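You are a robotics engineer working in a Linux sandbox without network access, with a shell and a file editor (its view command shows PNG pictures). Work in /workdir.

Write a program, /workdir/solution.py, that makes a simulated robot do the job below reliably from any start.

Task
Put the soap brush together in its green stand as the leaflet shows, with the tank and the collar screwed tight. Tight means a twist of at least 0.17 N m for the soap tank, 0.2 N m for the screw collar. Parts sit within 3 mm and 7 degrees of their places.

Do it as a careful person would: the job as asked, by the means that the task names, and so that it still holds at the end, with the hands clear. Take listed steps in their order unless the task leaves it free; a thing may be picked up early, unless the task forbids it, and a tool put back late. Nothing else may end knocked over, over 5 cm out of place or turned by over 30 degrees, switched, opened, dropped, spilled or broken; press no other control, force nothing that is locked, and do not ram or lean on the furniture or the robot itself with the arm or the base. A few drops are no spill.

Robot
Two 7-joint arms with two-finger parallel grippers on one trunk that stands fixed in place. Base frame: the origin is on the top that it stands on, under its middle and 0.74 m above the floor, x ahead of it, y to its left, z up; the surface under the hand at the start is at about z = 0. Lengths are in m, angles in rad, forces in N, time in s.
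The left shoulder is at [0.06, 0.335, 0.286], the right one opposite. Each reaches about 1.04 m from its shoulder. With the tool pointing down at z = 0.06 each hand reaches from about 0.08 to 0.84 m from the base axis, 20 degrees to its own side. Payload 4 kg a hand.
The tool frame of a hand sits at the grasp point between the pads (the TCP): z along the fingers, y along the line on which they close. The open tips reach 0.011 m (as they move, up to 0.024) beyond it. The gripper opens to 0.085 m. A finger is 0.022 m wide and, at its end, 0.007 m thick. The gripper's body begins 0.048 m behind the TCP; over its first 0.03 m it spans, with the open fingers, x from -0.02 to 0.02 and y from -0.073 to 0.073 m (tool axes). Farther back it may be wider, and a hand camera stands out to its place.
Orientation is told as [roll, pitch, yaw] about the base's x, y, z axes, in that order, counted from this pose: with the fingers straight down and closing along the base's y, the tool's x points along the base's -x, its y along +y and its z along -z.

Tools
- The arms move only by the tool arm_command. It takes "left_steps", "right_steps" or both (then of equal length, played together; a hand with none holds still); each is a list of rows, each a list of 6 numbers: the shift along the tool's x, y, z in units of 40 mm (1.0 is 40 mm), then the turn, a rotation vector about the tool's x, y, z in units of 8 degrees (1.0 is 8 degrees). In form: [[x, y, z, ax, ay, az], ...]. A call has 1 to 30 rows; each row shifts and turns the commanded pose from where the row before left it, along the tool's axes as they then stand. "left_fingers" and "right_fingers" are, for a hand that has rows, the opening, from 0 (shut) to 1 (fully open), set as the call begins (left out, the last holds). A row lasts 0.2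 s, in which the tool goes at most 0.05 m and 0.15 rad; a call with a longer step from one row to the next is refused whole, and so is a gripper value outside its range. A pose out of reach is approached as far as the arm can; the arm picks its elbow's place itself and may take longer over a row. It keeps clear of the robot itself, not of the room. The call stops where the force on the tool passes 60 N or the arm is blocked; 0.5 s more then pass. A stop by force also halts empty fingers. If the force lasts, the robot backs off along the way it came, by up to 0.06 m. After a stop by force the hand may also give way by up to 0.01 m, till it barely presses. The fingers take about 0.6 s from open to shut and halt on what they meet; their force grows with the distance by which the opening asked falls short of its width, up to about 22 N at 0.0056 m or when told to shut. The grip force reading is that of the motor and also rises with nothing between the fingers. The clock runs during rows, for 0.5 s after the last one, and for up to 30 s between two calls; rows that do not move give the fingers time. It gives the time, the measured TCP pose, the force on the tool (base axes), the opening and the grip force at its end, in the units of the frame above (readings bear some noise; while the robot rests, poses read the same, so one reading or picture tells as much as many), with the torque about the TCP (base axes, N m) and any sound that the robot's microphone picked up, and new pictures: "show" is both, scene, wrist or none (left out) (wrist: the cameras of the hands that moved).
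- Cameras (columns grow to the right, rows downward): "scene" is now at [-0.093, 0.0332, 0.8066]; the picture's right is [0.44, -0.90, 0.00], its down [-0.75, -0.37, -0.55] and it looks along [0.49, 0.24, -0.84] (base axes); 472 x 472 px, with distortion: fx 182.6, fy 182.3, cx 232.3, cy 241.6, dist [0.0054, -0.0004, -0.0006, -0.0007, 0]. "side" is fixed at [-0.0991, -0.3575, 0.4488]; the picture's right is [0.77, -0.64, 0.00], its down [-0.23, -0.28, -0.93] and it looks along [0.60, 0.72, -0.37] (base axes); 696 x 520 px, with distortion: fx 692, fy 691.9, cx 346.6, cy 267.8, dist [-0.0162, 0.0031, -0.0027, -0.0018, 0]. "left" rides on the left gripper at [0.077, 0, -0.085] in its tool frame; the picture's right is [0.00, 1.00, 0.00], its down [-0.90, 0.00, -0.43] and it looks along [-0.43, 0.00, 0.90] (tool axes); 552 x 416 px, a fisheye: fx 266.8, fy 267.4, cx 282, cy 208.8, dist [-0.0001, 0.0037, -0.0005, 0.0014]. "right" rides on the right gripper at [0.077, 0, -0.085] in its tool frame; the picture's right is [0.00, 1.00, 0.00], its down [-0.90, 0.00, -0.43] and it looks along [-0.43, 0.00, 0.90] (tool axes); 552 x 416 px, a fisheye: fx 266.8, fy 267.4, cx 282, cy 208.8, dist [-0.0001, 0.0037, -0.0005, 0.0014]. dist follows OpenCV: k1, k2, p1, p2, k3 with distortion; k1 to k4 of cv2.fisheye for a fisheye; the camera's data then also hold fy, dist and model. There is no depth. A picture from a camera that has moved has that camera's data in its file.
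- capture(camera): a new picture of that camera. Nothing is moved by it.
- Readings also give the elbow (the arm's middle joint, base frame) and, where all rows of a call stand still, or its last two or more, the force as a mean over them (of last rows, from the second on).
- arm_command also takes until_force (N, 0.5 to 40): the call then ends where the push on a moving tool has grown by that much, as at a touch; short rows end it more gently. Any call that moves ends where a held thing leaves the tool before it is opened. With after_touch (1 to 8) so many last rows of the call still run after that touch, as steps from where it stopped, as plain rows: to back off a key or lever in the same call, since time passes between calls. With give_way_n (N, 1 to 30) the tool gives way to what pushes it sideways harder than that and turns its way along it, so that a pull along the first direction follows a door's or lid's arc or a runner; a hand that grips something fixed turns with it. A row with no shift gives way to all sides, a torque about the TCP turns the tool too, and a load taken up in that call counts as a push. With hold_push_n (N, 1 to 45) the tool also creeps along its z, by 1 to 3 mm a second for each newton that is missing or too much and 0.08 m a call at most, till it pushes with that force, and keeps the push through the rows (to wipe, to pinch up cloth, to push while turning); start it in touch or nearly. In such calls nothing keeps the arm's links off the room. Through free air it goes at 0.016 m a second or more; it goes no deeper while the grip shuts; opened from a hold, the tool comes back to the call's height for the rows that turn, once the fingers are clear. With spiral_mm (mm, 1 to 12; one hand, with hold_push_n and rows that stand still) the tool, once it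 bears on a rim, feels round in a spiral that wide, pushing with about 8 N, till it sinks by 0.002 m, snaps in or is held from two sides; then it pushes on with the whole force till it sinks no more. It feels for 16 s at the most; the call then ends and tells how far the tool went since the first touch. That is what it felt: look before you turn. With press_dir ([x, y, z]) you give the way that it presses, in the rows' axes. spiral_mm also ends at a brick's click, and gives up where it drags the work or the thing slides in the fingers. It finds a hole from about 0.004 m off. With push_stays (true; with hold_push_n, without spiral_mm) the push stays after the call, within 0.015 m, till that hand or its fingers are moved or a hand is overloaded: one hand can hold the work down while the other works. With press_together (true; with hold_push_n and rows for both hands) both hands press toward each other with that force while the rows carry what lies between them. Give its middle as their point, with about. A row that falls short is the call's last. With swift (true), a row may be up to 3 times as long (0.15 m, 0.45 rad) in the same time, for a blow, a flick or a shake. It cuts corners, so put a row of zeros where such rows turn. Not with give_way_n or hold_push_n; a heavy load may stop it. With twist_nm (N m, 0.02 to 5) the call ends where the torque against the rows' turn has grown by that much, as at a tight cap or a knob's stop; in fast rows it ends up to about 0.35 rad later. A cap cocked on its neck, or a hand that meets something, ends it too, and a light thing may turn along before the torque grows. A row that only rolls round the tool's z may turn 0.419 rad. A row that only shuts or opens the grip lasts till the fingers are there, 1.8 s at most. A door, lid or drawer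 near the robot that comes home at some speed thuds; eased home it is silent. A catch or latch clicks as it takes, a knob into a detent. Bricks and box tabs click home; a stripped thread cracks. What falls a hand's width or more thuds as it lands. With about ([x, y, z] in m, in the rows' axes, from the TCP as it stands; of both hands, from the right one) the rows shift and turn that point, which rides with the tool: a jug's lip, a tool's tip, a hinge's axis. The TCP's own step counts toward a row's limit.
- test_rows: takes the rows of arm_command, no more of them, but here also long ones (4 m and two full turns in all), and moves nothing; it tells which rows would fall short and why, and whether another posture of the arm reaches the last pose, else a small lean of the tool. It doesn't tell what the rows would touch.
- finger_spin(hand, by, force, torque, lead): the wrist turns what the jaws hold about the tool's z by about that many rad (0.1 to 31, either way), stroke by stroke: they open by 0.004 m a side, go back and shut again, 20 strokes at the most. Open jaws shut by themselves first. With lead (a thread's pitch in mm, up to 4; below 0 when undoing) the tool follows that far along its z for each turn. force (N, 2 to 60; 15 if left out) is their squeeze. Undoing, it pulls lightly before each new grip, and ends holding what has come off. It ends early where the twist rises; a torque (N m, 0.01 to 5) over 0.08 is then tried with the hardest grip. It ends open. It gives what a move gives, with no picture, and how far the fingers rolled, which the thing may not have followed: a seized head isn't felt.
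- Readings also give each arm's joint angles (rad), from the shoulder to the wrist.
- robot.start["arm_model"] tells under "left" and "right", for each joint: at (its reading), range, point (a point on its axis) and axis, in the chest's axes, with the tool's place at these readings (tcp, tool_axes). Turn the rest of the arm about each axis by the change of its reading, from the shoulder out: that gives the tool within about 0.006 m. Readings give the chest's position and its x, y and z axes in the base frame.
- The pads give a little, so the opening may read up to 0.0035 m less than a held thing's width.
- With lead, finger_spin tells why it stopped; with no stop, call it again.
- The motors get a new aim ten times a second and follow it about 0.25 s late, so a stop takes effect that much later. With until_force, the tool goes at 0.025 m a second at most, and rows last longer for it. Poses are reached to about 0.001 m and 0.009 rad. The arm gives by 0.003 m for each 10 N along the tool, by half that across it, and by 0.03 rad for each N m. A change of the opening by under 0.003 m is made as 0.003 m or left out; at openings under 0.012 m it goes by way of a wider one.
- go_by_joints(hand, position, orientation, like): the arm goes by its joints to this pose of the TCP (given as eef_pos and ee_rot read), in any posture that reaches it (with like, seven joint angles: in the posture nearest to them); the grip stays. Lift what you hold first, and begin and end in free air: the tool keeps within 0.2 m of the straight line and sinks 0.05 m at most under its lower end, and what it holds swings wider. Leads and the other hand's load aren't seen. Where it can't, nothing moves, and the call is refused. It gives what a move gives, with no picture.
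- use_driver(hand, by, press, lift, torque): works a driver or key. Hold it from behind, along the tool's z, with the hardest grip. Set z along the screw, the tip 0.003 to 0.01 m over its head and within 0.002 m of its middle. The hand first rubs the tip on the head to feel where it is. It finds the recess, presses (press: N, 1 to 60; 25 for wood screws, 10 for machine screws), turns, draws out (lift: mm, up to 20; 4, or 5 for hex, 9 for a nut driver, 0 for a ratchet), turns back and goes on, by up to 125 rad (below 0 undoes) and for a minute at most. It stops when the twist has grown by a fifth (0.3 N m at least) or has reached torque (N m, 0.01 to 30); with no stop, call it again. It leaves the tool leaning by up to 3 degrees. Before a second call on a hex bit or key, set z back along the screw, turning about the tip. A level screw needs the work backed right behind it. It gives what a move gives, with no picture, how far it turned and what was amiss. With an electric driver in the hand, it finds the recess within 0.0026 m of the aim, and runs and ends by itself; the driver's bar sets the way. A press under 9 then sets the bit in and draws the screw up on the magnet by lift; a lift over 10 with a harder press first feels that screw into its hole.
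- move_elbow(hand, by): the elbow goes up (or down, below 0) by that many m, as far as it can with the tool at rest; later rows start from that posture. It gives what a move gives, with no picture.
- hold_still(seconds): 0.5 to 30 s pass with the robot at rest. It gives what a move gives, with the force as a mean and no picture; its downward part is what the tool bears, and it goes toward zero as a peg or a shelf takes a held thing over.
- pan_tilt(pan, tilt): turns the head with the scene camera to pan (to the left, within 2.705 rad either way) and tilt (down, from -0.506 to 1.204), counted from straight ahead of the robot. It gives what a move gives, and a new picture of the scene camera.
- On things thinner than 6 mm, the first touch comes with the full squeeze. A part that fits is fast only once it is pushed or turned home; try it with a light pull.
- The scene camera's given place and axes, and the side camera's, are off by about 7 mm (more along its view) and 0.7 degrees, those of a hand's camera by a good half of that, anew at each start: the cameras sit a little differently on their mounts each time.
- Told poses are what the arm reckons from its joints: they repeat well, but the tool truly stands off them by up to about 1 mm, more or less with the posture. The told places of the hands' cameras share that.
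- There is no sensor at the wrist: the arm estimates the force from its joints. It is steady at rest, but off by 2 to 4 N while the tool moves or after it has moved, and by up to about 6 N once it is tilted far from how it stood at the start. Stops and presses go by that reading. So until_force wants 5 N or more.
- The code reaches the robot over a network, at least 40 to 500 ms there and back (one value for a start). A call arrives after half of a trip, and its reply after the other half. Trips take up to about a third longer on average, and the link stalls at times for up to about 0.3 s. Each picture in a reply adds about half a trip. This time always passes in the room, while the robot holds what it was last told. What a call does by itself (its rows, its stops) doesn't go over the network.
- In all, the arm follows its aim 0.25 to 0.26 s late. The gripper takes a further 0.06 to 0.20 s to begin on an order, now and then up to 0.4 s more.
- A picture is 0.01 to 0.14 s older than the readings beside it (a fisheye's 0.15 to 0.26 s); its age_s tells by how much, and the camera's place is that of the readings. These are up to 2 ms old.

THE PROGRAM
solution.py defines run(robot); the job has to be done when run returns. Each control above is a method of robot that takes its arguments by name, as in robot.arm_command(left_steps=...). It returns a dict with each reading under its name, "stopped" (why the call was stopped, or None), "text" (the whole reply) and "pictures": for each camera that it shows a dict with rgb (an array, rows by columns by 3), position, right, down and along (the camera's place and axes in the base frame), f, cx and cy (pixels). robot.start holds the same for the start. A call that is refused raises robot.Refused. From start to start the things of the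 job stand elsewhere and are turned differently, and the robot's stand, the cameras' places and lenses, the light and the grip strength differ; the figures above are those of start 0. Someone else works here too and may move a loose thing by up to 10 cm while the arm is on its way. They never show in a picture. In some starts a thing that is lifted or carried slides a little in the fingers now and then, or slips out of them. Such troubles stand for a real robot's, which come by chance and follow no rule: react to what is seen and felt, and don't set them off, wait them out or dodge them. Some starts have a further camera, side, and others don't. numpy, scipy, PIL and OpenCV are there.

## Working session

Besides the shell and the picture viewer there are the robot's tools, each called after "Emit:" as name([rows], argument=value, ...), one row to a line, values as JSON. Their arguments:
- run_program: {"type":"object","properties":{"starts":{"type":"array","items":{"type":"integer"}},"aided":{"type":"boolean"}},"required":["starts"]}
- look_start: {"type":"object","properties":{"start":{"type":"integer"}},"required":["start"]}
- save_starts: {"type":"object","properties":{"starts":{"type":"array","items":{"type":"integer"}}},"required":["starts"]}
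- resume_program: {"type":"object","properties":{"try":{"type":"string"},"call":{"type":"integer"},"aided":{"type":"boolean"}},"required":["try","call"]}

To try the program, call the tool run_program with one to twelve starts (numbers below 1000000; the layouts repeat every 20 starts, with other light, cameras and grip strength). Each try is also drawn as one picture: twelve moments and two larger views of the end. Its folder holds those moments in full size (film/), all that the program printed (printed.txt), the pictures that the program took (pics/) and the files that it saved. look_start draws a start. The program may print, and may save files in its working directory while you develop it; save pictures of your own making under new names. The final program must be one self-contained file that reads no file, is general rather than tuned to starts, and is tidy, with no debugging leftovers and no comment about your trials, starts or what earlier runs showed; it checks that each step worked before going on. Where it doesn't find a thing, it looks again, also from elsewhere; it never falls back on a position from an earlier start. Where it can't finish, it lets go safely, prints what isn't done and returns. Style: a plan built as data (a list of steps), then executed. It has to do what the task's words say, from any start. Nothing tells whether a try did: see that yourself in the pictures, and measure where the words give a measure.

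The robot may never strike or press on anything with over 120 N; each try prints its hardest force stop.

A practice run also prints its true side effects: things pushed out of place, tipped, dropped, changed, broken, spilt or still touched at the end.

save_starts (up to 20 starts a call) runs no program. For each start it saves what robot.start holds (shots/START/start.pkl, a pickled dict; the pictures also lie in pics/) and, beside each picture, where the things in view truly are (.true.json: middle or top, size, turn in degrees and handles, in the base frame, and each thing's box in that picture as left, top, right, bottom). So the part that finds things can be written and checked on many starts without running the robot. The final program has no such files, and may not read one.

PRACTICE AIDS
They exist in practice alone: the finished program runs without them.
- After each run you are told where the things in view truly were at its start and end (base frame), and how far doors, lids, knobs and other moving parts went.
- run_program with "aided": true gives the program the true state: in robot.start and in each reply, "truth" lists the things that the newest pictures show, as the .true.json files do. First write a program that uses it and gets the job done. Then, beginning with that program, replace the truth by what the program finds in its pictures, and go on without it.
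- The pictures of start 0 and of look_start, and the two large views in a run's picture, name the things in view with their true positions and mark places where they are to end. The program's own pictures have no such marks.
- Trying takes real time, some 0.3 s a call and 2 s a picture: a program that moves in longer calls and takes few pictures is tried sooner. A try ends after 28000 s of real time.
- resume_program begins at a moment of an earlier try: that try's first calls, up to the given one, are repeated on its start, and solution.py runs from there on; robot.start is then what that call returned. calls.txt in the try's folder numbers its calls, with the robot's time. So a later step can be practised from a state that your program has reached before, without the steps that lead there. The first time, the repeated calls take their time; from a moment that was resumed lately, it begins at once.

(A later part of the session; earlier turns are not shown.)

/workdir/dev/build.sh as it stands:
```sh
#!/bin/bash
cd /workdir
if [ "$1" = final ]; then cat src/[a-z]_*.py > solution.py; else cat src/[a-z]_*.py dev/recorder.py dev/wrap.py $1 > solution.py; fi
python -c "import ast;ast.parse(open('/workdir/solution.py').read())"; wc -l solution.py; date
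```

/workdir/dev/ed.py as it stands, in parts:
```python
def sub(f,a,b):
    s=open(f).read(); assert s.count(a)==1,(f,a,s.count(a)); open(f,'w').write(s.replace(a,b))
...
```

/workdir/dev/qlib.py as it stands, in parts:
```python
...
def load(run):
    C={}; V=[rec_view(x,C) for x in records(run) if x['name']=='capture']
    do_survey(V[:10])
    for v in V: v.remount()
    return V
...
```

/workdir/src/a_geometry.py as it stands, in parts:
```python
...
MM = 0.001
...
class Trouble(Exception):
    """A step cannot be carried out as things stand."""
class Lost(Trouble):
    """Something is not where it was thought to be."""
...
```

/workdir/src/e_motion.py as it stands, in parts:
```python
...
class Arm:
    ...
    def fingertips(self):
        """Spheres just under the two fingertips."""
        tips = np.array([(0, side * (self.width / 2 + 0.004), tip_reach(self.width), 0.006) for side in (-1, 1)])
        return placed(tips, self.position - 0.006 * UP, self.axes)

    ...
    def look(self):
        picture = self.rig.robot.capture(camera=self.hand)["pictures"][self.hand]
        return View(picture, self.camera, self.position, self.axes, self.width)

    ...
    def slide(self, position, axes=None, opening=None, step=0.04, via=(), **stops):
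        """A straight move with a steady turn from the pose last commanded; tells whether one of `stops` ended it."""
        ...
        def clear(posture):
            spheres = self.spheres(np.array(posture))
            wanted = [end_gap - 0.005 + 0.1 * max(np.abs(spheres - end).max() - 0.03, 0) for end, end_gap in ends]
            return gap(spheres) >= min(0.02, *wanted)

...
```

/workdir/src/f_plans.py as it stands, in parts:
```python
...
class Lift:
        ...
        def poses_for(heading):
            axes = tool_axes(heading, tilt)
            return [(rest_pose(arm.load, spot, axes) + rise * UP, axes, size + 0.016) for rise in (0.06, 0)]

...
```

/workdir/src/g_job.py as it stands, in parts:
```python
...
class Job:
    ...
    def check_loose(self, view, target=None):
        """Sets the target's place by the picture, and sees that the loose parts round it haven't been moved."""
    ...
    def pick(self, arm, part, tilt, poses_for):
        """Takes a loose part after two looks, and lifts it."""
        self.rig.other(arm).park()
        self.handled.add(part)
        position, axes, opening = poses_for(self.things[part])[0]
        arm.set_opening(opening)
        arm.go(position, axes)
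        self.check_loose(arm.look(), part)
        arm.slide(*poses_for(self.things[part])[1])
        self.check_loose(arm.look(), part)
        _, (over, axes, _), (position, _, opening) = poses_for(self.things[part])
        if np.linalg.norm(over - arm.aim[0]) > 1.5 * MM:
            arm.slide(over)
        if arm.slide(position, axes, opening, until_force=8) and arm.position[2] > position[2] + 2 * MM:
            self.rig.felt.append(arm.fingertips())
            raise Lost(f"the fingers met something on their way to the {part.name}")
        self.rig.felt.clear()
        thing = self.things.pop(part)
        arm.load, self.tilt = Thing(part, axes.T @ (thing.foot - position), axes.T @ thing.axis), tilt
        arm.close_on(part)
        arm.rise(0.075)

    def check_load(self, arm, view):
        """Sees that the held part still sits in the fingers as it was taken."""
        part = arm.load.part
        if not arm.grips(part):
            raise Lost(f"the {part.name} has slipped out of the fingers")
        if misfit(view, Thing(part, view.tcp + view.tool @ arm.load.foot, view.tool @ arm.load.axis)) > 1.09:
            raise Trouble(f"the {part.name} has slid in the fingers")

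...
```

View /workdir/runs/045_start170/film.png

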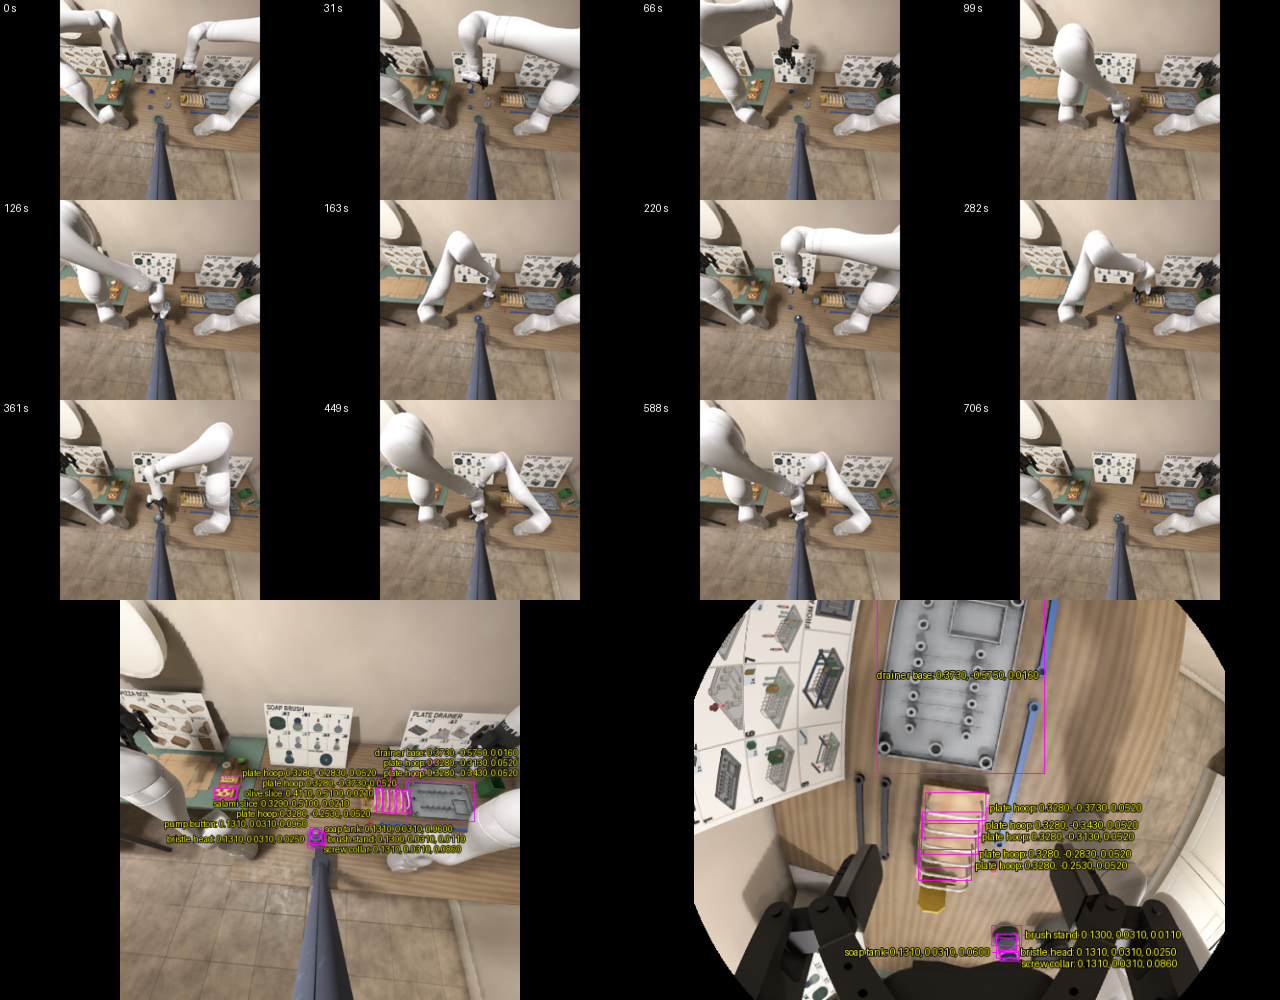

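View /workdir/runs/045_start170/pics/181_left.png

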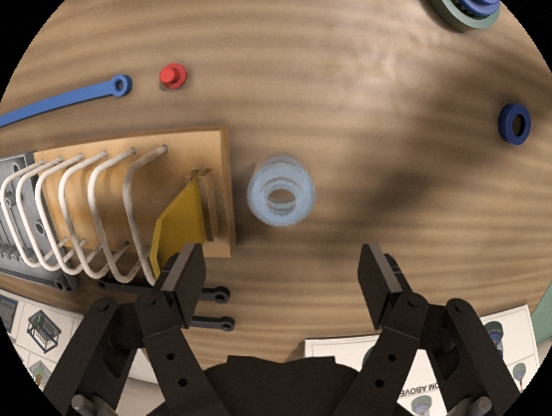

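```bash
cd /workdir && python - <<'E'
import pickle
r=pickle.load(open('runs/045_start170/replies.pkl','rb'))
for k,v in r.items(): print(k,type(v), len(v) if hasattr(v,'__len__') else '')
E
cat src/e_motion.py; cat src/f_plans.py
```

```text
n <class 'int'> 
name <class 'str'> 5
reply <class 'dict'> 25


# ---------------------------------------------------------------- motion

ROW_SHIFT, ROW_TURN = 0.04, math.radians(8)
STILL = [0.0] * 6
PARKED = {"left": ((0.33, 0.64, 0.34), 1.4), "right": ((0.33, -0.48, 0.34), -1.4)}
FENCE = np.array([(1, 0, 0.693), (0.894, 0.447, 0.787), (0, 1, 0.8), (0, -1, 0.66)])     # a x + b y stays under c
DETOUR = np.array([0.5, 0.3, 0.2, 0.4, 0.5, 0.5, 0.3])     # how far a detour strays, by joint


class Rig:
    """The robot, its latest readings, and what is known of the table."""

    def __init__(self, robot):
        self.robot, self.readings = robot, robot.start
        self.arms = [Arm(self, hand) for hand in HANDS]
        self.room, self.things, self.dice = None, {}, np.random.default_rng(0)
        head = np.array(robot.start["pictures"]["scene"]["position"])
        mast = [(*(head * t), 0.036) for t in np.linspace(0, 1, 21)]
        posts = [(*at(arm.kinematics.shoulder, z), 0.058) for arm in self.arms for z in np.linspace(0.03, 0.3, 8)]
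        self.trunk = np.array(mast + posts)
        self.felt = []          # spheres where the fingers have met something that the pictures don't show

    def other(self, arm):
        return self.arms[1 - self.arms.index(arm)]

    def clearance(self, spheres, ignore=()):
        """The least gap between these spheres and the room, the trunk, a part or what has been felt."""
        centres = spheres[:, :3]
        gaps = [thing.distance(centres) for part, thing in self.things.items() if part not in ignore]
        gaps.append(self.room.distance(centres) if self.room else centres[:, 2] - Room.TALLEST)
        gaps.append((FENCE[:, 2] - centres[:, :2] @ FENCE[:, :2].T).min(axis=1))
        gap = (np.min(gaps, axis=0) - spheres[:, 3]).min()
        return min(gap, gap_between(spheres, np.vstack([self.trunk, *self.felt])))

    def in_sight(self, view, thing):
        """Whether a thing stands near the camera with nothing between them."""
        line = np.linspace(thing.middle + 0.03 * unit(view.place - thing.middle), view.place, 20)
        spheres = np.column_stack([line, np.full(len(line), thing.part.radius)])
        return view.worth(thing.middle) > 4 and self.clearance(spheres, [thing.part]) > -0.003


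class Arm:
    def __init__(self, rig, hand):
        self.rig, self.hand = rig, hand
        self.kinematics = Kinematics(rig.robot.start, hand)
        self.camera = Camera(rig.robot.start["pictures"][hand], self.position, self.axes)
        self.aim = (self.position, self.axes)
        self.load = None        # the held part as a Thing in the tool frame
        self.refused = []       # the hops, from posture to posture, that the robot would not make

    def reading(self, name):
        return np.array(self.rig.readings[f"{self.hand}_{name}"], float)

    position = property(lambda self: self.reading("eef_pos"))
    axes = property(lambda self: axes_from_angles(self.reading("ee_rot")))
    joints = property(lambda self: self.reading("joint angles"))
    width = property(lambda self: float(self.reading("width")))
    empty = property(lambda self: self.width < 0.003 or self.reading("finger_force") < 1.0)
    parked = property(lambda self: np.linalg.norm(self.position - PARKED[self.hand][0]) < 0.02)

    def spheres(self, posture, opening=None):
        """The arm, the hand and its load at a posture."""
        tcp, axes, joints, _ = self.kinematics.forward(posture)
        hand = hand_spheres(self.width if opening is None else opening)
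        if self.load:
            hand = np.vstack([hand, self.load.spheres()])
        return np.vstack([link_spheres(joints, tcp), placed(hand, tcp, axes)])

    def fingertips(self):
        """Spheres just under the two fingertips."""
        tips = np.array([(0, side * (self.width / 2 + 0.004), tip_reach(self.width), 0.006) for side in (-1, 1)])
        return placed(tips, self.position - 0.006 * UP, self.axes)

    def grips(self, part):
        if self.empty:
            return False
        if self.load and abs(self.load.axis[1]) > 0.7:      # by its ends
            return 0.7 * part.height < self.width < part.height + 0.004
        return (part.width - part.give) * MM < self.width < 2 * part.radius + 0.003

    def look(self):
        picture = self.rig.robot.capture(camera=self.hand)["pictures"][self.hand]
        return View(picture, self.camera, self.position, self.axes, self.width)

    def command(self, rows, opening=None, **stops):
        """Sets the fingers if asked, then plays rows, 30 to a call; returns why they were stopped, or None."""
        options = dict(stops)
        if opening is not None:
            rows = [STILL, *rows]
            options[f"{self.hand}_fingers"] = float(np.clip(opening / FULL_OPENING, 0, 1))
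        for first in range(0, len(rows), 30):
            options[f"{self.hand}_steps"] = np.array(rows[first:first + 30], float).tolist()
            self.rig.readings = self.rig.robot.arm_command(**options)
            if self.rig.readings["stopped"]:
                other = self.rig.other(self)
                other.aim = (other.position, other.axes)
                break
        return self.rig.readings["stopped"]

    def set_opening(self, opening):
        if abs(opening - self.width) > 0.002:
            self.command([STILL], opening)

    def close_on(self, part):
        """Closes the fingers, and gives them more time if the part bounces between them."""
        if self.command([STILL], part.grip) or not self.grips(part):
            self.command([STILL] * 3, part.grip)
        if not self.grips(part):
            self.load = None
            raise Lost(f"the fingers did not close on the {part.name}")

    def slide(self, position, axes=None, opening=None, step=0.04, via=(), **stops):
        """A straight move with a steady turn from the pose last commanded; tells whether one of `stops` ended it."""
        start, start_axes = self.aim
        axes = start_axes if axes is None else axes
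        rows = [row for ends in pairwise([self.aim, *via, (position, axes)]) for row in rows_between(*ends, step)]
        stopped = self.command(rows, opening, **stops)
        self.aim = (position, axes)
        if stopped:
            way = unit(position - start)
            self.aim = (start + way * (way @ (self.position - start)),
                        axes if np.allclose(axes, start_axes, atol=0.03) else self.axes)
        if np.linalg.norm(self.aim[0] - self.position) > 0.008 or stopped and not stops:
            self.aim = (self.position, self.axes)
            raise Trouble(f"the {self.hand} hand fell short of its aim ({stopped or 'out of reach'})")
        return bool(stopped)

    def rise(self, by, **options):
        return self.slide(self.aim[0] + by * UP, **options)

    def wiggle(self, radius, press):
        """Goes once round a small circle, aimed this much lower than the tool stands."""
        position, axes = self.aim
        circle = [radius * level(angle) - press * UP for angle in np.arange(7) * math.pi / 3]
        shifts = np.diff([np.zeros(3), *circle, -press * UP], axis=0)
        stopped = self.command([np.r_[axes.T @ shift / ROW_SHIFT, 0, 0, 0] for shift in shifts])
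        self.aim = (self.position if stopped else position - press * UP, axes)

    def raised(self, posture, height):
        """A like posture with the tool at that height, drawn in or out as far as the reach asks."""
        tcp, axes, _, _ = self.kinematics.forward(posture)
        if tcp[2] >= height:
            return posture
        outward = at(tcp - self.kinematics.shoulder, 0)
        toward_middle = unit(outward) * np.sign(0.45 - np.linalg.norm(outward))
        for give in (0, 0.05, 0.1, 0.15):
            lifted = self.kinematics.refine(at(tcp, height) + give * toward_middle, axes, posture)
            if lifted is not None and self.kinematics.margin(lifted) > 0.03 and abs(lifted - posture).max() < 1.5:
                return lifted
        return posture

    def routes(self, start, goal):
        """Ways to a posture, the simplest first: straight, over ever higher, then by ever wider detours."""
        ends = [(self.raised(start, height), self.raised(goal, height))
                for height in (0.0, 0.13, 0.17, 0.22, 0.28, 0.34, 0.42)]
        for leave, arrive in ends:
            yield [start, leave, arrive, goal]
        dice, (low, high) = self.rig.dice, self.kinematics.limits.T
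        for spread in np.linspace(0.2, 1.0, 4000):
            leave, arrive = (ends[dice.integers(len(ends))][k] for k in (0, 1))
            shares = np.sort(dice.random((dice.integers(1, 3), 1)), axis=0)
            detours = leave + shares * (arrive - leave) + spread * DETOUR * dice.normal(size=(len(shares), 7))
            detours[:, 1] = np.maximum(detours[:, 1] - 0.5 * spread, -0.3)
            yield [start, leave, *np.clip(detours, low + 0.1, high - 0.1), arrive, goal]

    def route(self, goal):
        """Hops of the joints to a posture: the simplest way that keeps clear of everything."""
        other = self.rig.other(self)
        other_arm = other.spheres(other.joints)

        def gap(spheres):
            return min(self.rig.clearance(spheres[UPPER:]), gap_between(spheres, other_arm),
                       gap_between(spheres[LINKS:], spheres[:UPPER]), min(spheres[:, 2] - spheres[:, 3]))

        ends = [(spheres, gap(spheres)) for spheres in map(self.spheres, (self.joints, goal))]

        @cache
        def clear(posture):
            spheres = self.spheres(np.array(posture))
            wanted = [end_gap - 0.005 + 0.1 * max(np.abs(spheres - end).max() - 0.03, 0) for end, end_gap in ends]
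            return gap(spheres) >= min(0.02, *wanted)

        for stops in self.routes(self.joints, goal):
            hops = steps_along(stops, 0.7, 3.2)
            for posture in hops[:-1]:       # a pose with the wrist straight doesn't tell the posture
                posture[5] = math.copysign(max(abs(posture[5]), 0.2), posture[5])
            legs = pairwise([stops[0], *hops])
            if any(np.allclose(leg, refused, atol=0.25) for leg, refused in product(legs, self.refused)):
                continue
            if all(clear(tuple(q)) for step in (4, 0.32, 0.04) for q in steps_along([stops[0], *hops], step, 6 * step)):
                return hops
        raise Trouble(f"the {self.hand} arm has no clear way")

    def hop(self, posture):
        tcp, axes, _, _ = self.kinematics.forward(posture)
        self.rig.readings = self.rig.robot.go_by_joints(
            hand=self.hand, position=tcp.tolist(), orientation=angles_from_axes(axes).tolist(), like=posture.tolist())
        self.aim = (self.position, self.axes) if self.rig.readings["stopped"] else (tcp, axes)
        if self.rig.readings["stopped"]:
            raise Trouble(f"the {self.hand} arm was {self.rig.readings['stopped']}")

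    def travel(self, goal):
        """Goes to a posture by a clear way; with a load, at a gentle pace as long as the hand points down."""
        for _ in range(4):
            stops = [self.joints, *self.route(goal)]
            if self.load and len(stops) > 1 and all(q[5] > 0.5 and abs(q[4]) < 0.8 for q in stops):
                *via, end = (self.kinematics.forward(posture)[:2] for posture in steps_along(stops, 0.15, 0.8))
                self.slide(*end, step=0.022, via=via)
                return
            try:
                for leg in pairwise(stops):
                    self.hop(leg[1])
                return
            except self.rig.robot.Refused:
                self.refused.append(leg)
        raise Trouble(f"the {self.hand} arm is refused every way")

    def go(self, position, axes):
        postures = self.kinematics.postures(np.array(position, float), axes)
        if not postures:
            raise Trouble(f"a place is out of the {self.hand} hand's reach")
        self.travel(postures[0])

    def park(self):
        position, heading = PARKED[self.hand]
        if not self.parked:
            self.go(position, tool_axes(heading))


def rows_between(start, goal, step):
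    """Rows for a straight move with a steady turn from one pose to another."""
    (position, axes), (goal_position, goal_axes) = start, goal
    turn = Rotation.from_matrix(axes.T @ goal_axes).as_rotvec()
    count = max(1, math.ceil(np.linalg.norm(goal_position - position) / step), math.ceil(np.linalg.norm(turn) / 0.14))
    shifts = np.diff(np.linspace(position, goal_position, count + 1).round(4), axis=0)      # the arm aims in 0.1 mm
    return [np.r_[Rotation.from_rotvec(-turn * k / count).apply(shift @ axes) / ROW_SHIFT, turn / count / ROW_TURN]
            for k, shift in enumerate(shifts)]


def steps_along(stops, step, roll_step):
    """Postures after the first stop, by way of the others, with no joint turning by more than a step."""
    steps = []
    for start, goal in pairwise(stops):
        change = np.abs(goal - start)
        if change.max() > 0.002:
            count = math.ceil(max(change[:6].max() / step, change[6] / roll_step))
            steps += list(np.linspace(start, goal, count + 1)[1:])
    return steps


# ---------------------------------------------------------------- choosing grasps

TILTS = (0.0, 0.2, -0.2, 0.35, -0.35)
AMPLE = 0.015           # a gap that needs no bettering
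LOOK_BACK = 0.04        # with a part in hand the camera looks from this far aside
HOLDER_TILT, HOLDER_TIPS, HOLDER_REACH = 1.187, 0.0245, 0.009
TURNER_TIPS = 0.068     # lower fingertips would meet those of the holding hand
FLATTEST = 1.24         # the most tilt with which a hand can set a part on the table
STROKES = ((0.55, 1.1), (0.6, 0.55), (-0.05, 0.55))     # a stroke's start, from the holder's heading, and its length


def wide(part):
    """An opening between whose fingers the camera sees the part."""
    return min(FULL_OPENING, part.width * MM + 0.026)


def narrow(part):
    """An opening that just passes over the part."""
    return part.width * MM + 0.014


def grip_pose(part, foot, heading, tilt):
    """Where the tool holds a standing part."""
    axes = tool_axes(heading, tilt)
    height = max(part.tips * MM, 0.002 + 0.011 * abs(math.sin(tilt)))
    return foot + height * UP - tip_reach(part.width * MM) * axes[:, 2], axes


def pick_poses(thing, heading, tilt):
    """(position, axes, opening) well over a part, just over it and round it."""
    part = thing.part
    position, axes = grip_pose(part, thing.foot, heading, tilt)
    over = position + (part.height - part.tips * MM) * UP
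    return [(over + 0.06 * UP, axes, wide(part)), (over + 0.012 * UP, axes, wide(part)), (position, axes, narrow(part))]


def fallen_poses(thing, bearing, tilt):
    """Like poses for a part that has fallen over; `bearing` counts from the way its top points."""
    part, axes = thing.part, tool_axes(thing.heading + bearing, tilt)
    waist, span = thing.foot + part.waist * MM * thing.axis, 2 * part.radius
    if abs(axes[:, 1] @ thing.axis) > 0.7:      # by its ends, the pads flush with one side
        waist, span = thing.middle + max(0.011 - part.radius, 0) * level(thing.heading + bearing), part.height
    depth = min(0.006, (waist[2] - 0.0015 - 0.011 * abs(math.sin(tilt))) / math.cos(tilt))
    position = waist + (depth - tip_reach(part.width * MM)) * axes[:, 2]
    over = position + (2 * thing.middle[2] - waist[2] + 0.008) * UP
    opening = min(FULL_OPENING, span + 0.026)
    return [(over + 0.06 * UP, axes, opening), (over + 0.012 * UP, axes, opening), (position, axes, span + 0.014)]


def rest_pose(load, xy, axes):
    """Where the tool is when its load, or a fingertip, comes down on a spot of the table."""
    thing = Thing(load.part, axes @ load.foot, axes @ load.axis)
    fingertips = tip_reach(load.part.width * MM) * axes[2, 2] - 0.011 * abs(axes[2, 0])
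    return at(xy[:2] - thing.middle[:2], -min(thing.bottom, fingertips))


def place_poses(part, xy, top, heading, tilt):
    """(position, axes, opening) with a held part beside the stack, over it and on it."""
    position, axes = grip_pose(part, at(xy, 0), heading, tilt)
    return [(position + (top + 0.03) * UP - LOOK_BACK * level(heading), axes, narrow(part)),
            (position + (top + 0.012) * UP, axes, narrow(part)),
            (position + (part.seat + part.thread) * MM * UP, axes, narrow(part))]


def holder_poses(xy, top, heading):
    """The poses on the way to holding the seated bristle head from the side, just over the stand's rim."""
    axes = tool_axes(heading, HOLDER_TILT)
    corner = at(xy, HOLDER_TIPS) + HOLDER_REACH * level(heading)
    position = corner + 0.011 * axes[:, 0] - tip_reach(HEAD.width * MM) * axes[:, 2]
    back = position - 0.02 * level(heading)
    return [(place, axes, FULL_OPENING) for place in (back + (top + 0.01) * UP, back + 0.04 * UP, back, position)]


def sinking(part, turned):
    return min(part.thread * MM, turned / (2 * math.pi) * PITCH)


def turner_pose(part, xy, heading, turned=0.0):
    """Where the tool holds a part that has been turned so far on its thread."""
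    tips = max(TURNER_TIPS, (part.seat + part.thread + part.tips) * MM - sinking(part, turned))
    return at(xy, tips + tip_reach(part.width * MM)), tool_axes(heading)


def follow(arm, poses, ignore, first=None):
    """Like postures for a run of poses, and the least gap that they leave; no postures if one is out of reach."""
    postures = arm.kinematics.postures(*poses[0][:2])[:1] if first is None else [first]
    for position, axes, _ in poses[1:] if postures else ():
        postures.append(arm.kinematics.refine(position, axes, postures[-1]))
        if postures[-1] is None or arm.kinematics.margin(postures[-1]) < 0.05:
            return [], 0.0
    gaps = [arm.rig.clearance(arm.spheres(posture, pose[2])[UPPER:], ignore) for posture, pose in zip(postures, poses)]
    return postures, min(gaps, default=0.0)


def ways(arm, poses_for, ignore):
    """(merit, heading, first posture) for each heading at which the arm can take a run of poses."""
    found = []
    for heading in HEADINGS:
        postures, gap = follow(arm, poses_for(heading), ignore)
        if postures:
            margin = min(map(arm.kinematics.margin, postures))
            found.append((min(gap, AMPLE) + 0.05 * min(gap, 0.04) + 0.002 * min(margin, 0.5), heading, postures[0]))
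    return found


def best_of(options, failed, complaint):
    """The option of most merit, unlike those that have failed, among those that leave room enough."""
    options = [option for option in options if option.merit > -0.02]
    if not options:
        raise Trouble(complaint)
    return max(options, key=lambda option: option.merit - 0.004 * sum(map(option.resembles, failed)))


@dataclass
class Grasp:
    """How a part is taken and how it is put in its place."""

    merit: float
    arm: Arm
    tilt: float
    pick_heading: float
    place_heading: float

    def resembles(self, other):
        return self.arm is other.arm and abs(wrap(self.pick_heading - other.pick_heading)) < 0.5


def choose_grasp(rig, thing, stack, failed):
    """The roomiest and quickest way to bring a thing to the stack, unlike the ways that have failed."""
    part, xy, top = thing.part, rig.things[STAND].foot, top_of(rig, stack)
    grasps = []
    for tilt in TILTS:
        for arm in rig.arms:
            picks = ways(arm, lambda heading: pick_poses(thing, heading, tilt), [part])
            places = picks and ways(arm, lambda heading: place_poses(part, xy, top, heading, tilt), [*stack, part])
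            for (pick_merit, pick_heading, a), (place_merit, place_heading, b) in product(picks, places):
                effort = abs(a[6] - arm.joints[6]) + 2 * abs(a[6] - b[6]) + 4 * arm.parked + 40 * abs(tilt)
                merit = min(pick_merit, place_merit) - 0.0005 * effort
                grasps.append(Grasp(merit, arm, tilt, pick_heading, place_heading))
        if any(grasp.merit > AMPLE - 0.005 for grasp in grasps):
            break
    return best_of(grasps, failed, f"no hand has room to take the {part.name}")


@dataclass
class Lift:
    """How a fallen part is taken, and the tilt with which it is then set down."""

    merit: float
    arm: Arm
    bearing: float
    tilt: float
    end_tilt: float

    def resembles(self, other):
        return (self.arm, self.bearing) == (other.arm, other.bearing)


def choose_lift(rig, thing, failed):
    """The roomiest way to turn a fallen part toward upright, or else to move it to where there is more room."""
    lifts = []
    for arm, bearing, tilt in product(rig.arms, HEADINGS[::6 if thing.lies else 1], (-0.5, *TILTS)):
        postures, gap = follow(arm, fallen_poses(thing, bearing, tilt), [thing.part])
        wanted = tilt + (thing.lean if thing.lies else math.pi / 2)
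        turns = wanted < FLATTEST + 0.35 and not (thing.lies and bearing)
        if postures:
            merit = min(gap, 0.008) - (0.005 * abs(wanted - FLATTEST) if turns else 0.007 + 0.005 * abs(tilt))
            merit += 0.002 * min(0.5, *map(arm.kinematics.margin, postures)) - 0.0005 * arm.parked
            lifts.append(Lift(merit, arm, bearing, tilt, min(wanted, FLATTEST) if turns else tilt))
    return best_of(lifts, failed, f"no hand has room to take the fallen {thing.part.name}")


def choose_spot(arm, tilt, area):
    """The pose in which to set the held part down with this tilt: near by, within the area, with room all round."""
    rig, size, poses = arm.rig, arm.load.part.size, []
    for spot in TABLE[::15, ::15].reshape(-1, 3):
        def poses_for(heading):
            axes = tool_axes(heading, tilt)
            return [(rest_pose(arm.load, spot, axes) + rise * UP, axes, size + 0.016) for rise in (0.06, 0)]

        depth = -(area.equations @ [*spot[:2], 1]).max()
        room = depth > 0 and min(rig.clearance(np.array([[*at(spot, 0.01), size / 2]])), 0.05)
        for merit, heading, posture in ways(arm, poses_for, []) if room > 0.015 else ():
            effort = abs(posture - arm.joints) @ [1, 1, 1, 1, 1, 1, 0.2] + 3 * (posture[5] < 0.6)
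            if merit > 0.002:
                poses.append((merit + 0.4 * room + 0.1 * min(depth, 0.05) - 0.003 * effort, poses_for(heading)[1][:2]))
    if not poses:
        raise Trouble("there is no free spot on the table")
    return max(poses, key=lambda pose: pose[0])[1]


@dataclass
class Hold:
    """How one hand holds the brush while the other screws a part on, and the postures in which they begin."""

    merit: float
    holder: Arm
    heading: float
    holder_posture: np.ndarray
    turner_heading: float
    turner_posture: np.ndarray
    stroke: float

    def resembles(self, other):
        return self.holder is other.holder and abs(wrap(self.heading - other.heading)) < 0.3


def choose_hold(rig, part, stack, failed):
    """The roomiest way for both hands to screw a part on, unlike the ways that have failed."""
    xy, top = rig.things[STAND].foot, top_of(rig, stack)
    holds = []
    for holder, heading in product(rig.arms, np.arange(36) * math.pi / 18):
        turner = rig.other(holder)
        for lead, stroke in STROKES:
            poses = [(*turner_pose(part, xy, heading + lead - stroke * share), narrow(part)) for share in (0, 0.5, 1)]
            turning, turner_gap = follow(turner, [(poses[0][0] + 0.08 * UP, *poses[0][1:]), *poses], stack)
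            if turning:
                break
        poses = holder_poses(xy, top, heading)
        for first in holder.kinematics.swings(*poses[0][:2]) if turning else ():
            holding, holder_gap = follow(holder, poses, stack, first)
            if holding:
                between = min(arms_gap(holder.spheres(holding[-1]), turner.spheres(q)) for q in turning)
                merit = min(turner_gap, holder_gap, between - 0.01, 0.03) + 0.01 * stroke
                merit += 0.03 * min(0.2, *map(holder.kinematics.margin, holding))
                merit -= 0.005 * abs(first[2]) + 0.004 * abs(first[4])
                holds.append(Hold(merit, holder, heading, first, heading + lead, turning[0], stroke))
    return best_of(holds, failed, "the hands have no room to hold and turn the brush")


def arms_gap(first, second):
    """The least gap between the spheres of two arms, but for that from hand to hand."""
    return min(gap_between(first[:LINKS], second), gap_between(first, second[:LINKS]))


def choose_lookouts(rig, lowest):
    """A hand and two poses, at or over a point, from which it looks straight down from different sides."""
    found = [(merit - 0.1 * rise - 0.0005 * (abs(posture[6] - arm.joints[6]) + 8 * arm.parked), arm, heading, rise)
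             for arm, rise in product(rig.arms, (0, 0.04, 0.09)) for merit, heading, posture
             in ways(arm, lambda heading: [(lowest + rise * UP, tool_axes(heading), arm.width)], [])]
    pairs = [(a, b) for a, b in combinations(sorted(found, key=lambda way: -way[0]), 2)
             if a[1] is b[1] and abs(wrap(a[2] - b[2])) > 2]
    if not pairs:
        raise Trouble("a place is out of reach")
    pair = max(pairs, key=lambda pair: pair[0][0] + pair[1][0])
    return pair[0][1], [(lowest + rise * UP, tool_axes(heading)) for _, _, heading, rise in pair]


def top_of(rig, stack):
    return max(rig.things[part].foot[2] + part.height for part in stack)
```

```bash
cd /workdir && grep -n "class Room" -A75 src/d_find.py; cat dev/recorder.py dev/wrap.py | head -150; ls shots | head -30
```

```text
# ---- development only: records calls and pictures, and replays them on a resume
import pickle, time as _time, os as _os
TRUE = dict(zip(["brush stand","bristle head","soap valve","pump spring","pump piston","soap tank","pump button","screw collar"], PARTS))
def _pack(o):
    return {**o, 'pictures': {c: {**p, 'rgb': cv2.imencode('.png', p['rgb'])[1].tobytes()} for c, p in (o.get('pictures') or {}).items()}}
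def _unpack(o):
    return {**o, 'pictures': {c: {**p, 'rgb': cv2.imdecode(np.frombuffer(p['rgb'], np.uint8), -1)} for c, p in o['pictures'].items()}}
def _records(path):
    with open(path, 'rb') as f:
        while True:
            try: yield pickle.load(f)
            except EOFError: return
class Recorder:
    def __init__(s, robot, replay=None):
        s.r = robot; s.start = robot.start; s.Refused = robot.Refused; s.n = 0; s.t0 = _time.time()
        s.log = open('log.txt', 'w', buffering=1); s.out = open('replies.pkl', 'wb'); s.truth = {}; s.tag = ''; s.seen = {}; s.old = []
        if replay or s.start.get('time_s') != 0:
            run, call = replay or open('/workdir/dev/resume.txt').read().split()
            s.old = [x for x in _records('/workdir/runs/%s/replies.pkl' % run) if x['n'] <= int(call)]
            s.start = _unpack(s.old.pop(0)['reply'])
        s.last = s.start; s.note_truth(s.start)
        pickle.dump(dict(n=0, name='start', reply=_pack(s.start)), s.out)
    def note(s, *a): s.log.write(" ".join(map(str, a)) + "\n")
    def note_truth(s, o):
        for x in o.get('truth') or []:
            if x['name'] in TRUE: s.truth[x['name']] = x
    def changes(s):
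        out = []
        for n, x in s.truth.items():
            now = (*[round(v * 1000) for v in x['centre']], round(x['yaw']), x['tilt'])
            if s.seen.get(n) != now: out.append('%s%s' % (n.split()[1], str(now).replace(' ', ''))); s.seen[n] = now
        return ' '.join(out)
    def __getattr__(s, name):
        def call(**k):
            s.n += 1
            if _time.time() - s.t0 > globals().get('CAP', 4000): raise SystemError('wall cap')
            try:
                if s.old:
                    x = s.old.pop(0); assert x['name'] == name, ('replay differs', s.n, name, x['name'])
                    if x['reply'] is None: raise s.Refused('replayed')
                    o = _unpack(x['reply'])
                else: o = getattr(s.r, name)(**k)
            except s.Refused as e:
                pickle.dump(dict(n=s.n, name=name, args=k, reply=None), s.out); s.note(s.n, name, 'REFUSED', e); raise
            s.note_truth(o)
            if 'time_s' in o: s.last = o
            pickle.dump(dict(n=s.n, name=name, args=k, tag=s.tag, reply=_pack(o), truth=dict(s.truth), readings={a: b for a, b in s.last.items() if a.startswith(HANDS)}), s.out); s.out.flush()
            if name == 'capture': s.note(s.n, 'PIC', k['camera'], s.tag, 'wall %.0f' % (_time.time() - s.t0), s.changes())
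            elif 'time_s' in o:
                h = k.get('hand') or ('left' if 'left_steps' in k else 'right')
                opts = ' '.join('%s=%.3g' % (a.split('_')[-1], b) for a, b in k.items() if isinstance(b, (int, float)))
                extra = [l for l in o['text'].split('\n') if l and not l.startswith(('stopped', 'left_', 'right_', 'chest', 'head', 'time', 'left joints', 'right joints'))]
                s.note(s.n, 't%.0f' % o['time_s'], name[:3], h[0], len(k.get(h + '_steps', ())), opts, *np.round(np.array(o[h + '_eef_pos']) * 1000, 1), 'r', *o[h + '_ee_rot'], 'F', *o[h + '_wrist_force'], 'Tz', o[h + '_torque'][2], 'w', o[h + '_width'], o[h + '_finger_force'], 'q3', o[h + '_joint angles'][2], ('STOP ' + o['stopped'][8:].split('; the commanded')[0].replace('the force on the tool changed by as much as was asked', 'force')) if o['stopped'] else '', extra or '', s.changes())
            return o
        return call

_run = run
def run(robot):
    import builtins, traceback
    R = Recorder(robot); g = globals()
    def say(*a): builtins.print(R.n, *a); R.note('PRINT', *a)
    g['print'] = say
    def tagged(name):
        f = getattr(Job, name)
        def call(job, *a):
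            R.tag = name + ' ' + ' '.join(x.name for x in a if isinstance(x, Part)); R.note('==', R.tag); R.job = job
            return f(job, *a)
        setattr(Job, name, call)
    for name in ('find', 'review_stack', 'pick', 'insert', 'release', 'set_down', 'seek', 'screw', 'tighten', 'let_go', 'stand_up'):
        if hasattr(Job, name): tagged(name)
    def noted(owner, name, show):
        f = owner[name] if isinstance(owner, dict) else getattr(owner, name)
        def call(*a, **k):
            out = f(*a, **k); R.note('  #', name, show(out, *a)); return out
        owner.__setitem__(name, call) if isinstance(owner, dict) else setattr(owner, name, call)
    def err(t):
        x = [x for n, x in R.truth.items() if TRUE[n] is t.part]
        return np.round((t.middle - x[0]['centre']) * 1000, 1) if x else np.round(t.middle * 1000)
    noted(g, 'misfit', lambda o, *a: round(o, 3))
    noted(g, 'choose_grasp', lambda o, *a: (o.arm.hand, round(float(o.merit), 3), o.tilt, round(float(o.pick_heading), 2), round(float(o.place_heading), 2)))
    noted(g, 'choose_hold', lambda o, *a: (o.holder.hand, round(float(o.merit), 3), round(float(o.heading), 2), o.holder_posture.round(2).tolist()))
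    noted(g, 'choose_lift', lambda o, *a: (o.arm.hand, round(float(o.merit), 3), round(float(o.bearing), 2), o.tilt, round(float(o.end_tilt), 2)))
    noted(g, 'judge_fallen', lambda o, *a: '%s %s l%.0f h%.0f %.2f' % (o[0].part.name, err(o[0]), math.degrees(o[0].lean), math.degrees(o[0].heading), o[1]))
    noted(g, 'search_near', lambda o, *a: o and '%s l%.0f h%.0f' % (err(o), math.degrees(o.lean), math.degrees(o.heading)))
    noted(Job, 'fit_stacked', lambda o, *a: '%s %s %.2f %.2f' % (o[0].part.name, err(o[0]), o[1], o[2]))
    noted(Job, 'sight', lambda o, job, *a: ' '.join('%s%s' % (p.name.split()[-1], err(t)) for p, t in job.things.items()))
    noted(Job, 'check_loose', lambda o, job, view, target=None: target and err(job.things[target]))
    noted(Job, 'twist', lambda o, job, *a: '%.2f %s' % (o, [round(math.degrees(x)) for x in job.turned.values()]))
    if 'meddle' in g: meddle(R)
    try: _run(R)
    except Exception: say(traceback.format_exc()[-1500:])
    say('t=%.0f wall=%.0f' % (R.last['time_s'], _time.time() - R.t0))
0
1
10
11
12
13
14
15
16
17
18
19
2
3
4
5
6
7
8
9
```

```bash
cd /workdir && grep -n "class Room" src/*.py; f=$(grep -l "class Room" src/*.py); grep -n "class Room" -A80 $f; cat dev/qlib.py
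```

```text
src/c_view.py:123:class Room:
123:class Room:
124-    """What stands on the table apart from the parts: for each cell, the height at which two pictures see past it."""
125-
126-    CELL, TALLEST, MAST_FOOT = 0.008, 0.28, 0.14
127-    X, Y = (-0.2, 0.9), (-0.7, 0.8)
128-
129-    def __init__(self, views, things):
130-        ground = table_grid(self.X, self.Y, self.CELL)
131-        heights = np.full((len(views), *ground.shape[:2]), self.TALLEST)
132-        for view, lowest in zip(views, heights):
133-            bare = bare_table(view, things)
134-            for z in np.arange(0, self.TALLEST, self.CELL)[::-1]:
135-                lowest[view.flag(bare, view.project(ground + z * UP))] = z
136-        self.heights = ndimage.grey_closing(ndimage.grey_opening(np.sort(heights, axis=0)[1], size=2), size=3)
137-        self.heights = np.minimum(self.heights, np.where(np.linalg.norm(ground, axis=2) < 0.1, self.MAST_FOOT, 1))
138-        solid = self.heights[:, :, None] > np.arange(self.CELL / 2, self.TALLEST + 0.16, self.CELL)
139-        self.field = (ndimage.distance_transform_edt(~solid) - ndimage.distance_transform_edt(solid)) * self.CELL
140-        self.field -= np.sign(self.field) * self.CELL / 2
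141-
142-    def distance(self, points):
143-        index = (points - [self.X[0], self.Y[0], self.CELL / 2]) / self.CELL
144-        return ndimage.map_coordinates(self.field, index.T, order=1, mode="nearest")
exec(open('/workdir/dev/lib.py').read())
def load(run):
    C={}; V=[rec_view(x,C) for x in records(run) if x['name']=='capture']
    do_survey(V[:10])
    for v in V: v.remount()
    return V
def show(t): return '(%.0f,%.0f) l%.0f h%.0f'%(*(t.middle[:2]*1000),math.degrees(t.lean),math.degrees(t.heading))
```

```bash
cd /workdir && cp -r src /tmp/src_before_feel && python - <<'E'
exec(open('/workdir/dev/ed.py').read())
import inspect
print(open('/workdir/dev/ed.py').read())
E
```

```text
def sub(f,a,b):
    s=open(f).read(); assert s.count(a)==1,(f,a,s.count(a)); open(f,'w').write(s.replace(a,b))
def between(f,a,b,new):
    s=open(f).read(); i=s.index(a); j=s.index(b,i) if b else len(s); open(f,'w').write(s[:i]+new+s[j:])
```

```bash
cd /workdir && python - <<'E'
exec(open('/workdir/dev/ed.py').read())
f='src/g_job.py'
sub(f,'''        arm.slide(*poses_for(self.things[part])[1])
        self.check_loose(arm.look(), part)
        _, (over, axes, _), (position, _, opening) = poses_for(self.things[part])
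        if np.linalg.norm(over - arm.aim[0]) > 1.5 * MM:
            arm.slide(over)
        if arm.slide(position, axes, opening, until_force=8) and arm.position[2] > position[2] + 2 * MM:
            self.rig.felt.append(arm.fingertips())
            raise Lost(f"the fingers met something on their way to the {part.name}")
        self.rig.felt.clear()
''','''        self.feel_toward(arm, part, *poses_for(self.things[part])[1])
        self.check_loose(arm.look(), part)
        _, (over, axes, _), (position, _, opening) = poses_for(self.things[part])
        if np.linalg.norm(over - arm.aim[0]) > 1.5 * MM:
            arm.slide(over)
        self.feel_toward(arm, part, position, axes, opening)
        self.rig.felt.clear()
''')
sub(f,'''    def check_load(self, arm, view):
''','''    def feel_toward(self, arm, part, position, axes, opening):
        """Lowers the open fingers gently toward a part, and notes where they meet something on the way."""
        if arm.slide(position, axes, opening, until_force=8) and arm.position[2] > position[2] + 2 * MM:
            self.rig.felt.append(arm.fingertips())
            raise Lost(f"the fingers met something on their way to the {part.name}")

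    def check_load(self, arm, view):
''')
sub('src/e_motion.py','''raise Trouble(f"the {self.hand} hand fell short of its aim ({stopped or 'out of reach'})")''',
 '''raise Trouble(f"the {self.hand} hand fell short of its aim ({stopped or 'without a stop'})")''')
E
dev/build.sh
```

```text
1814 solution.py
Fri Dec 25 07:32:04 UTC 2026
```

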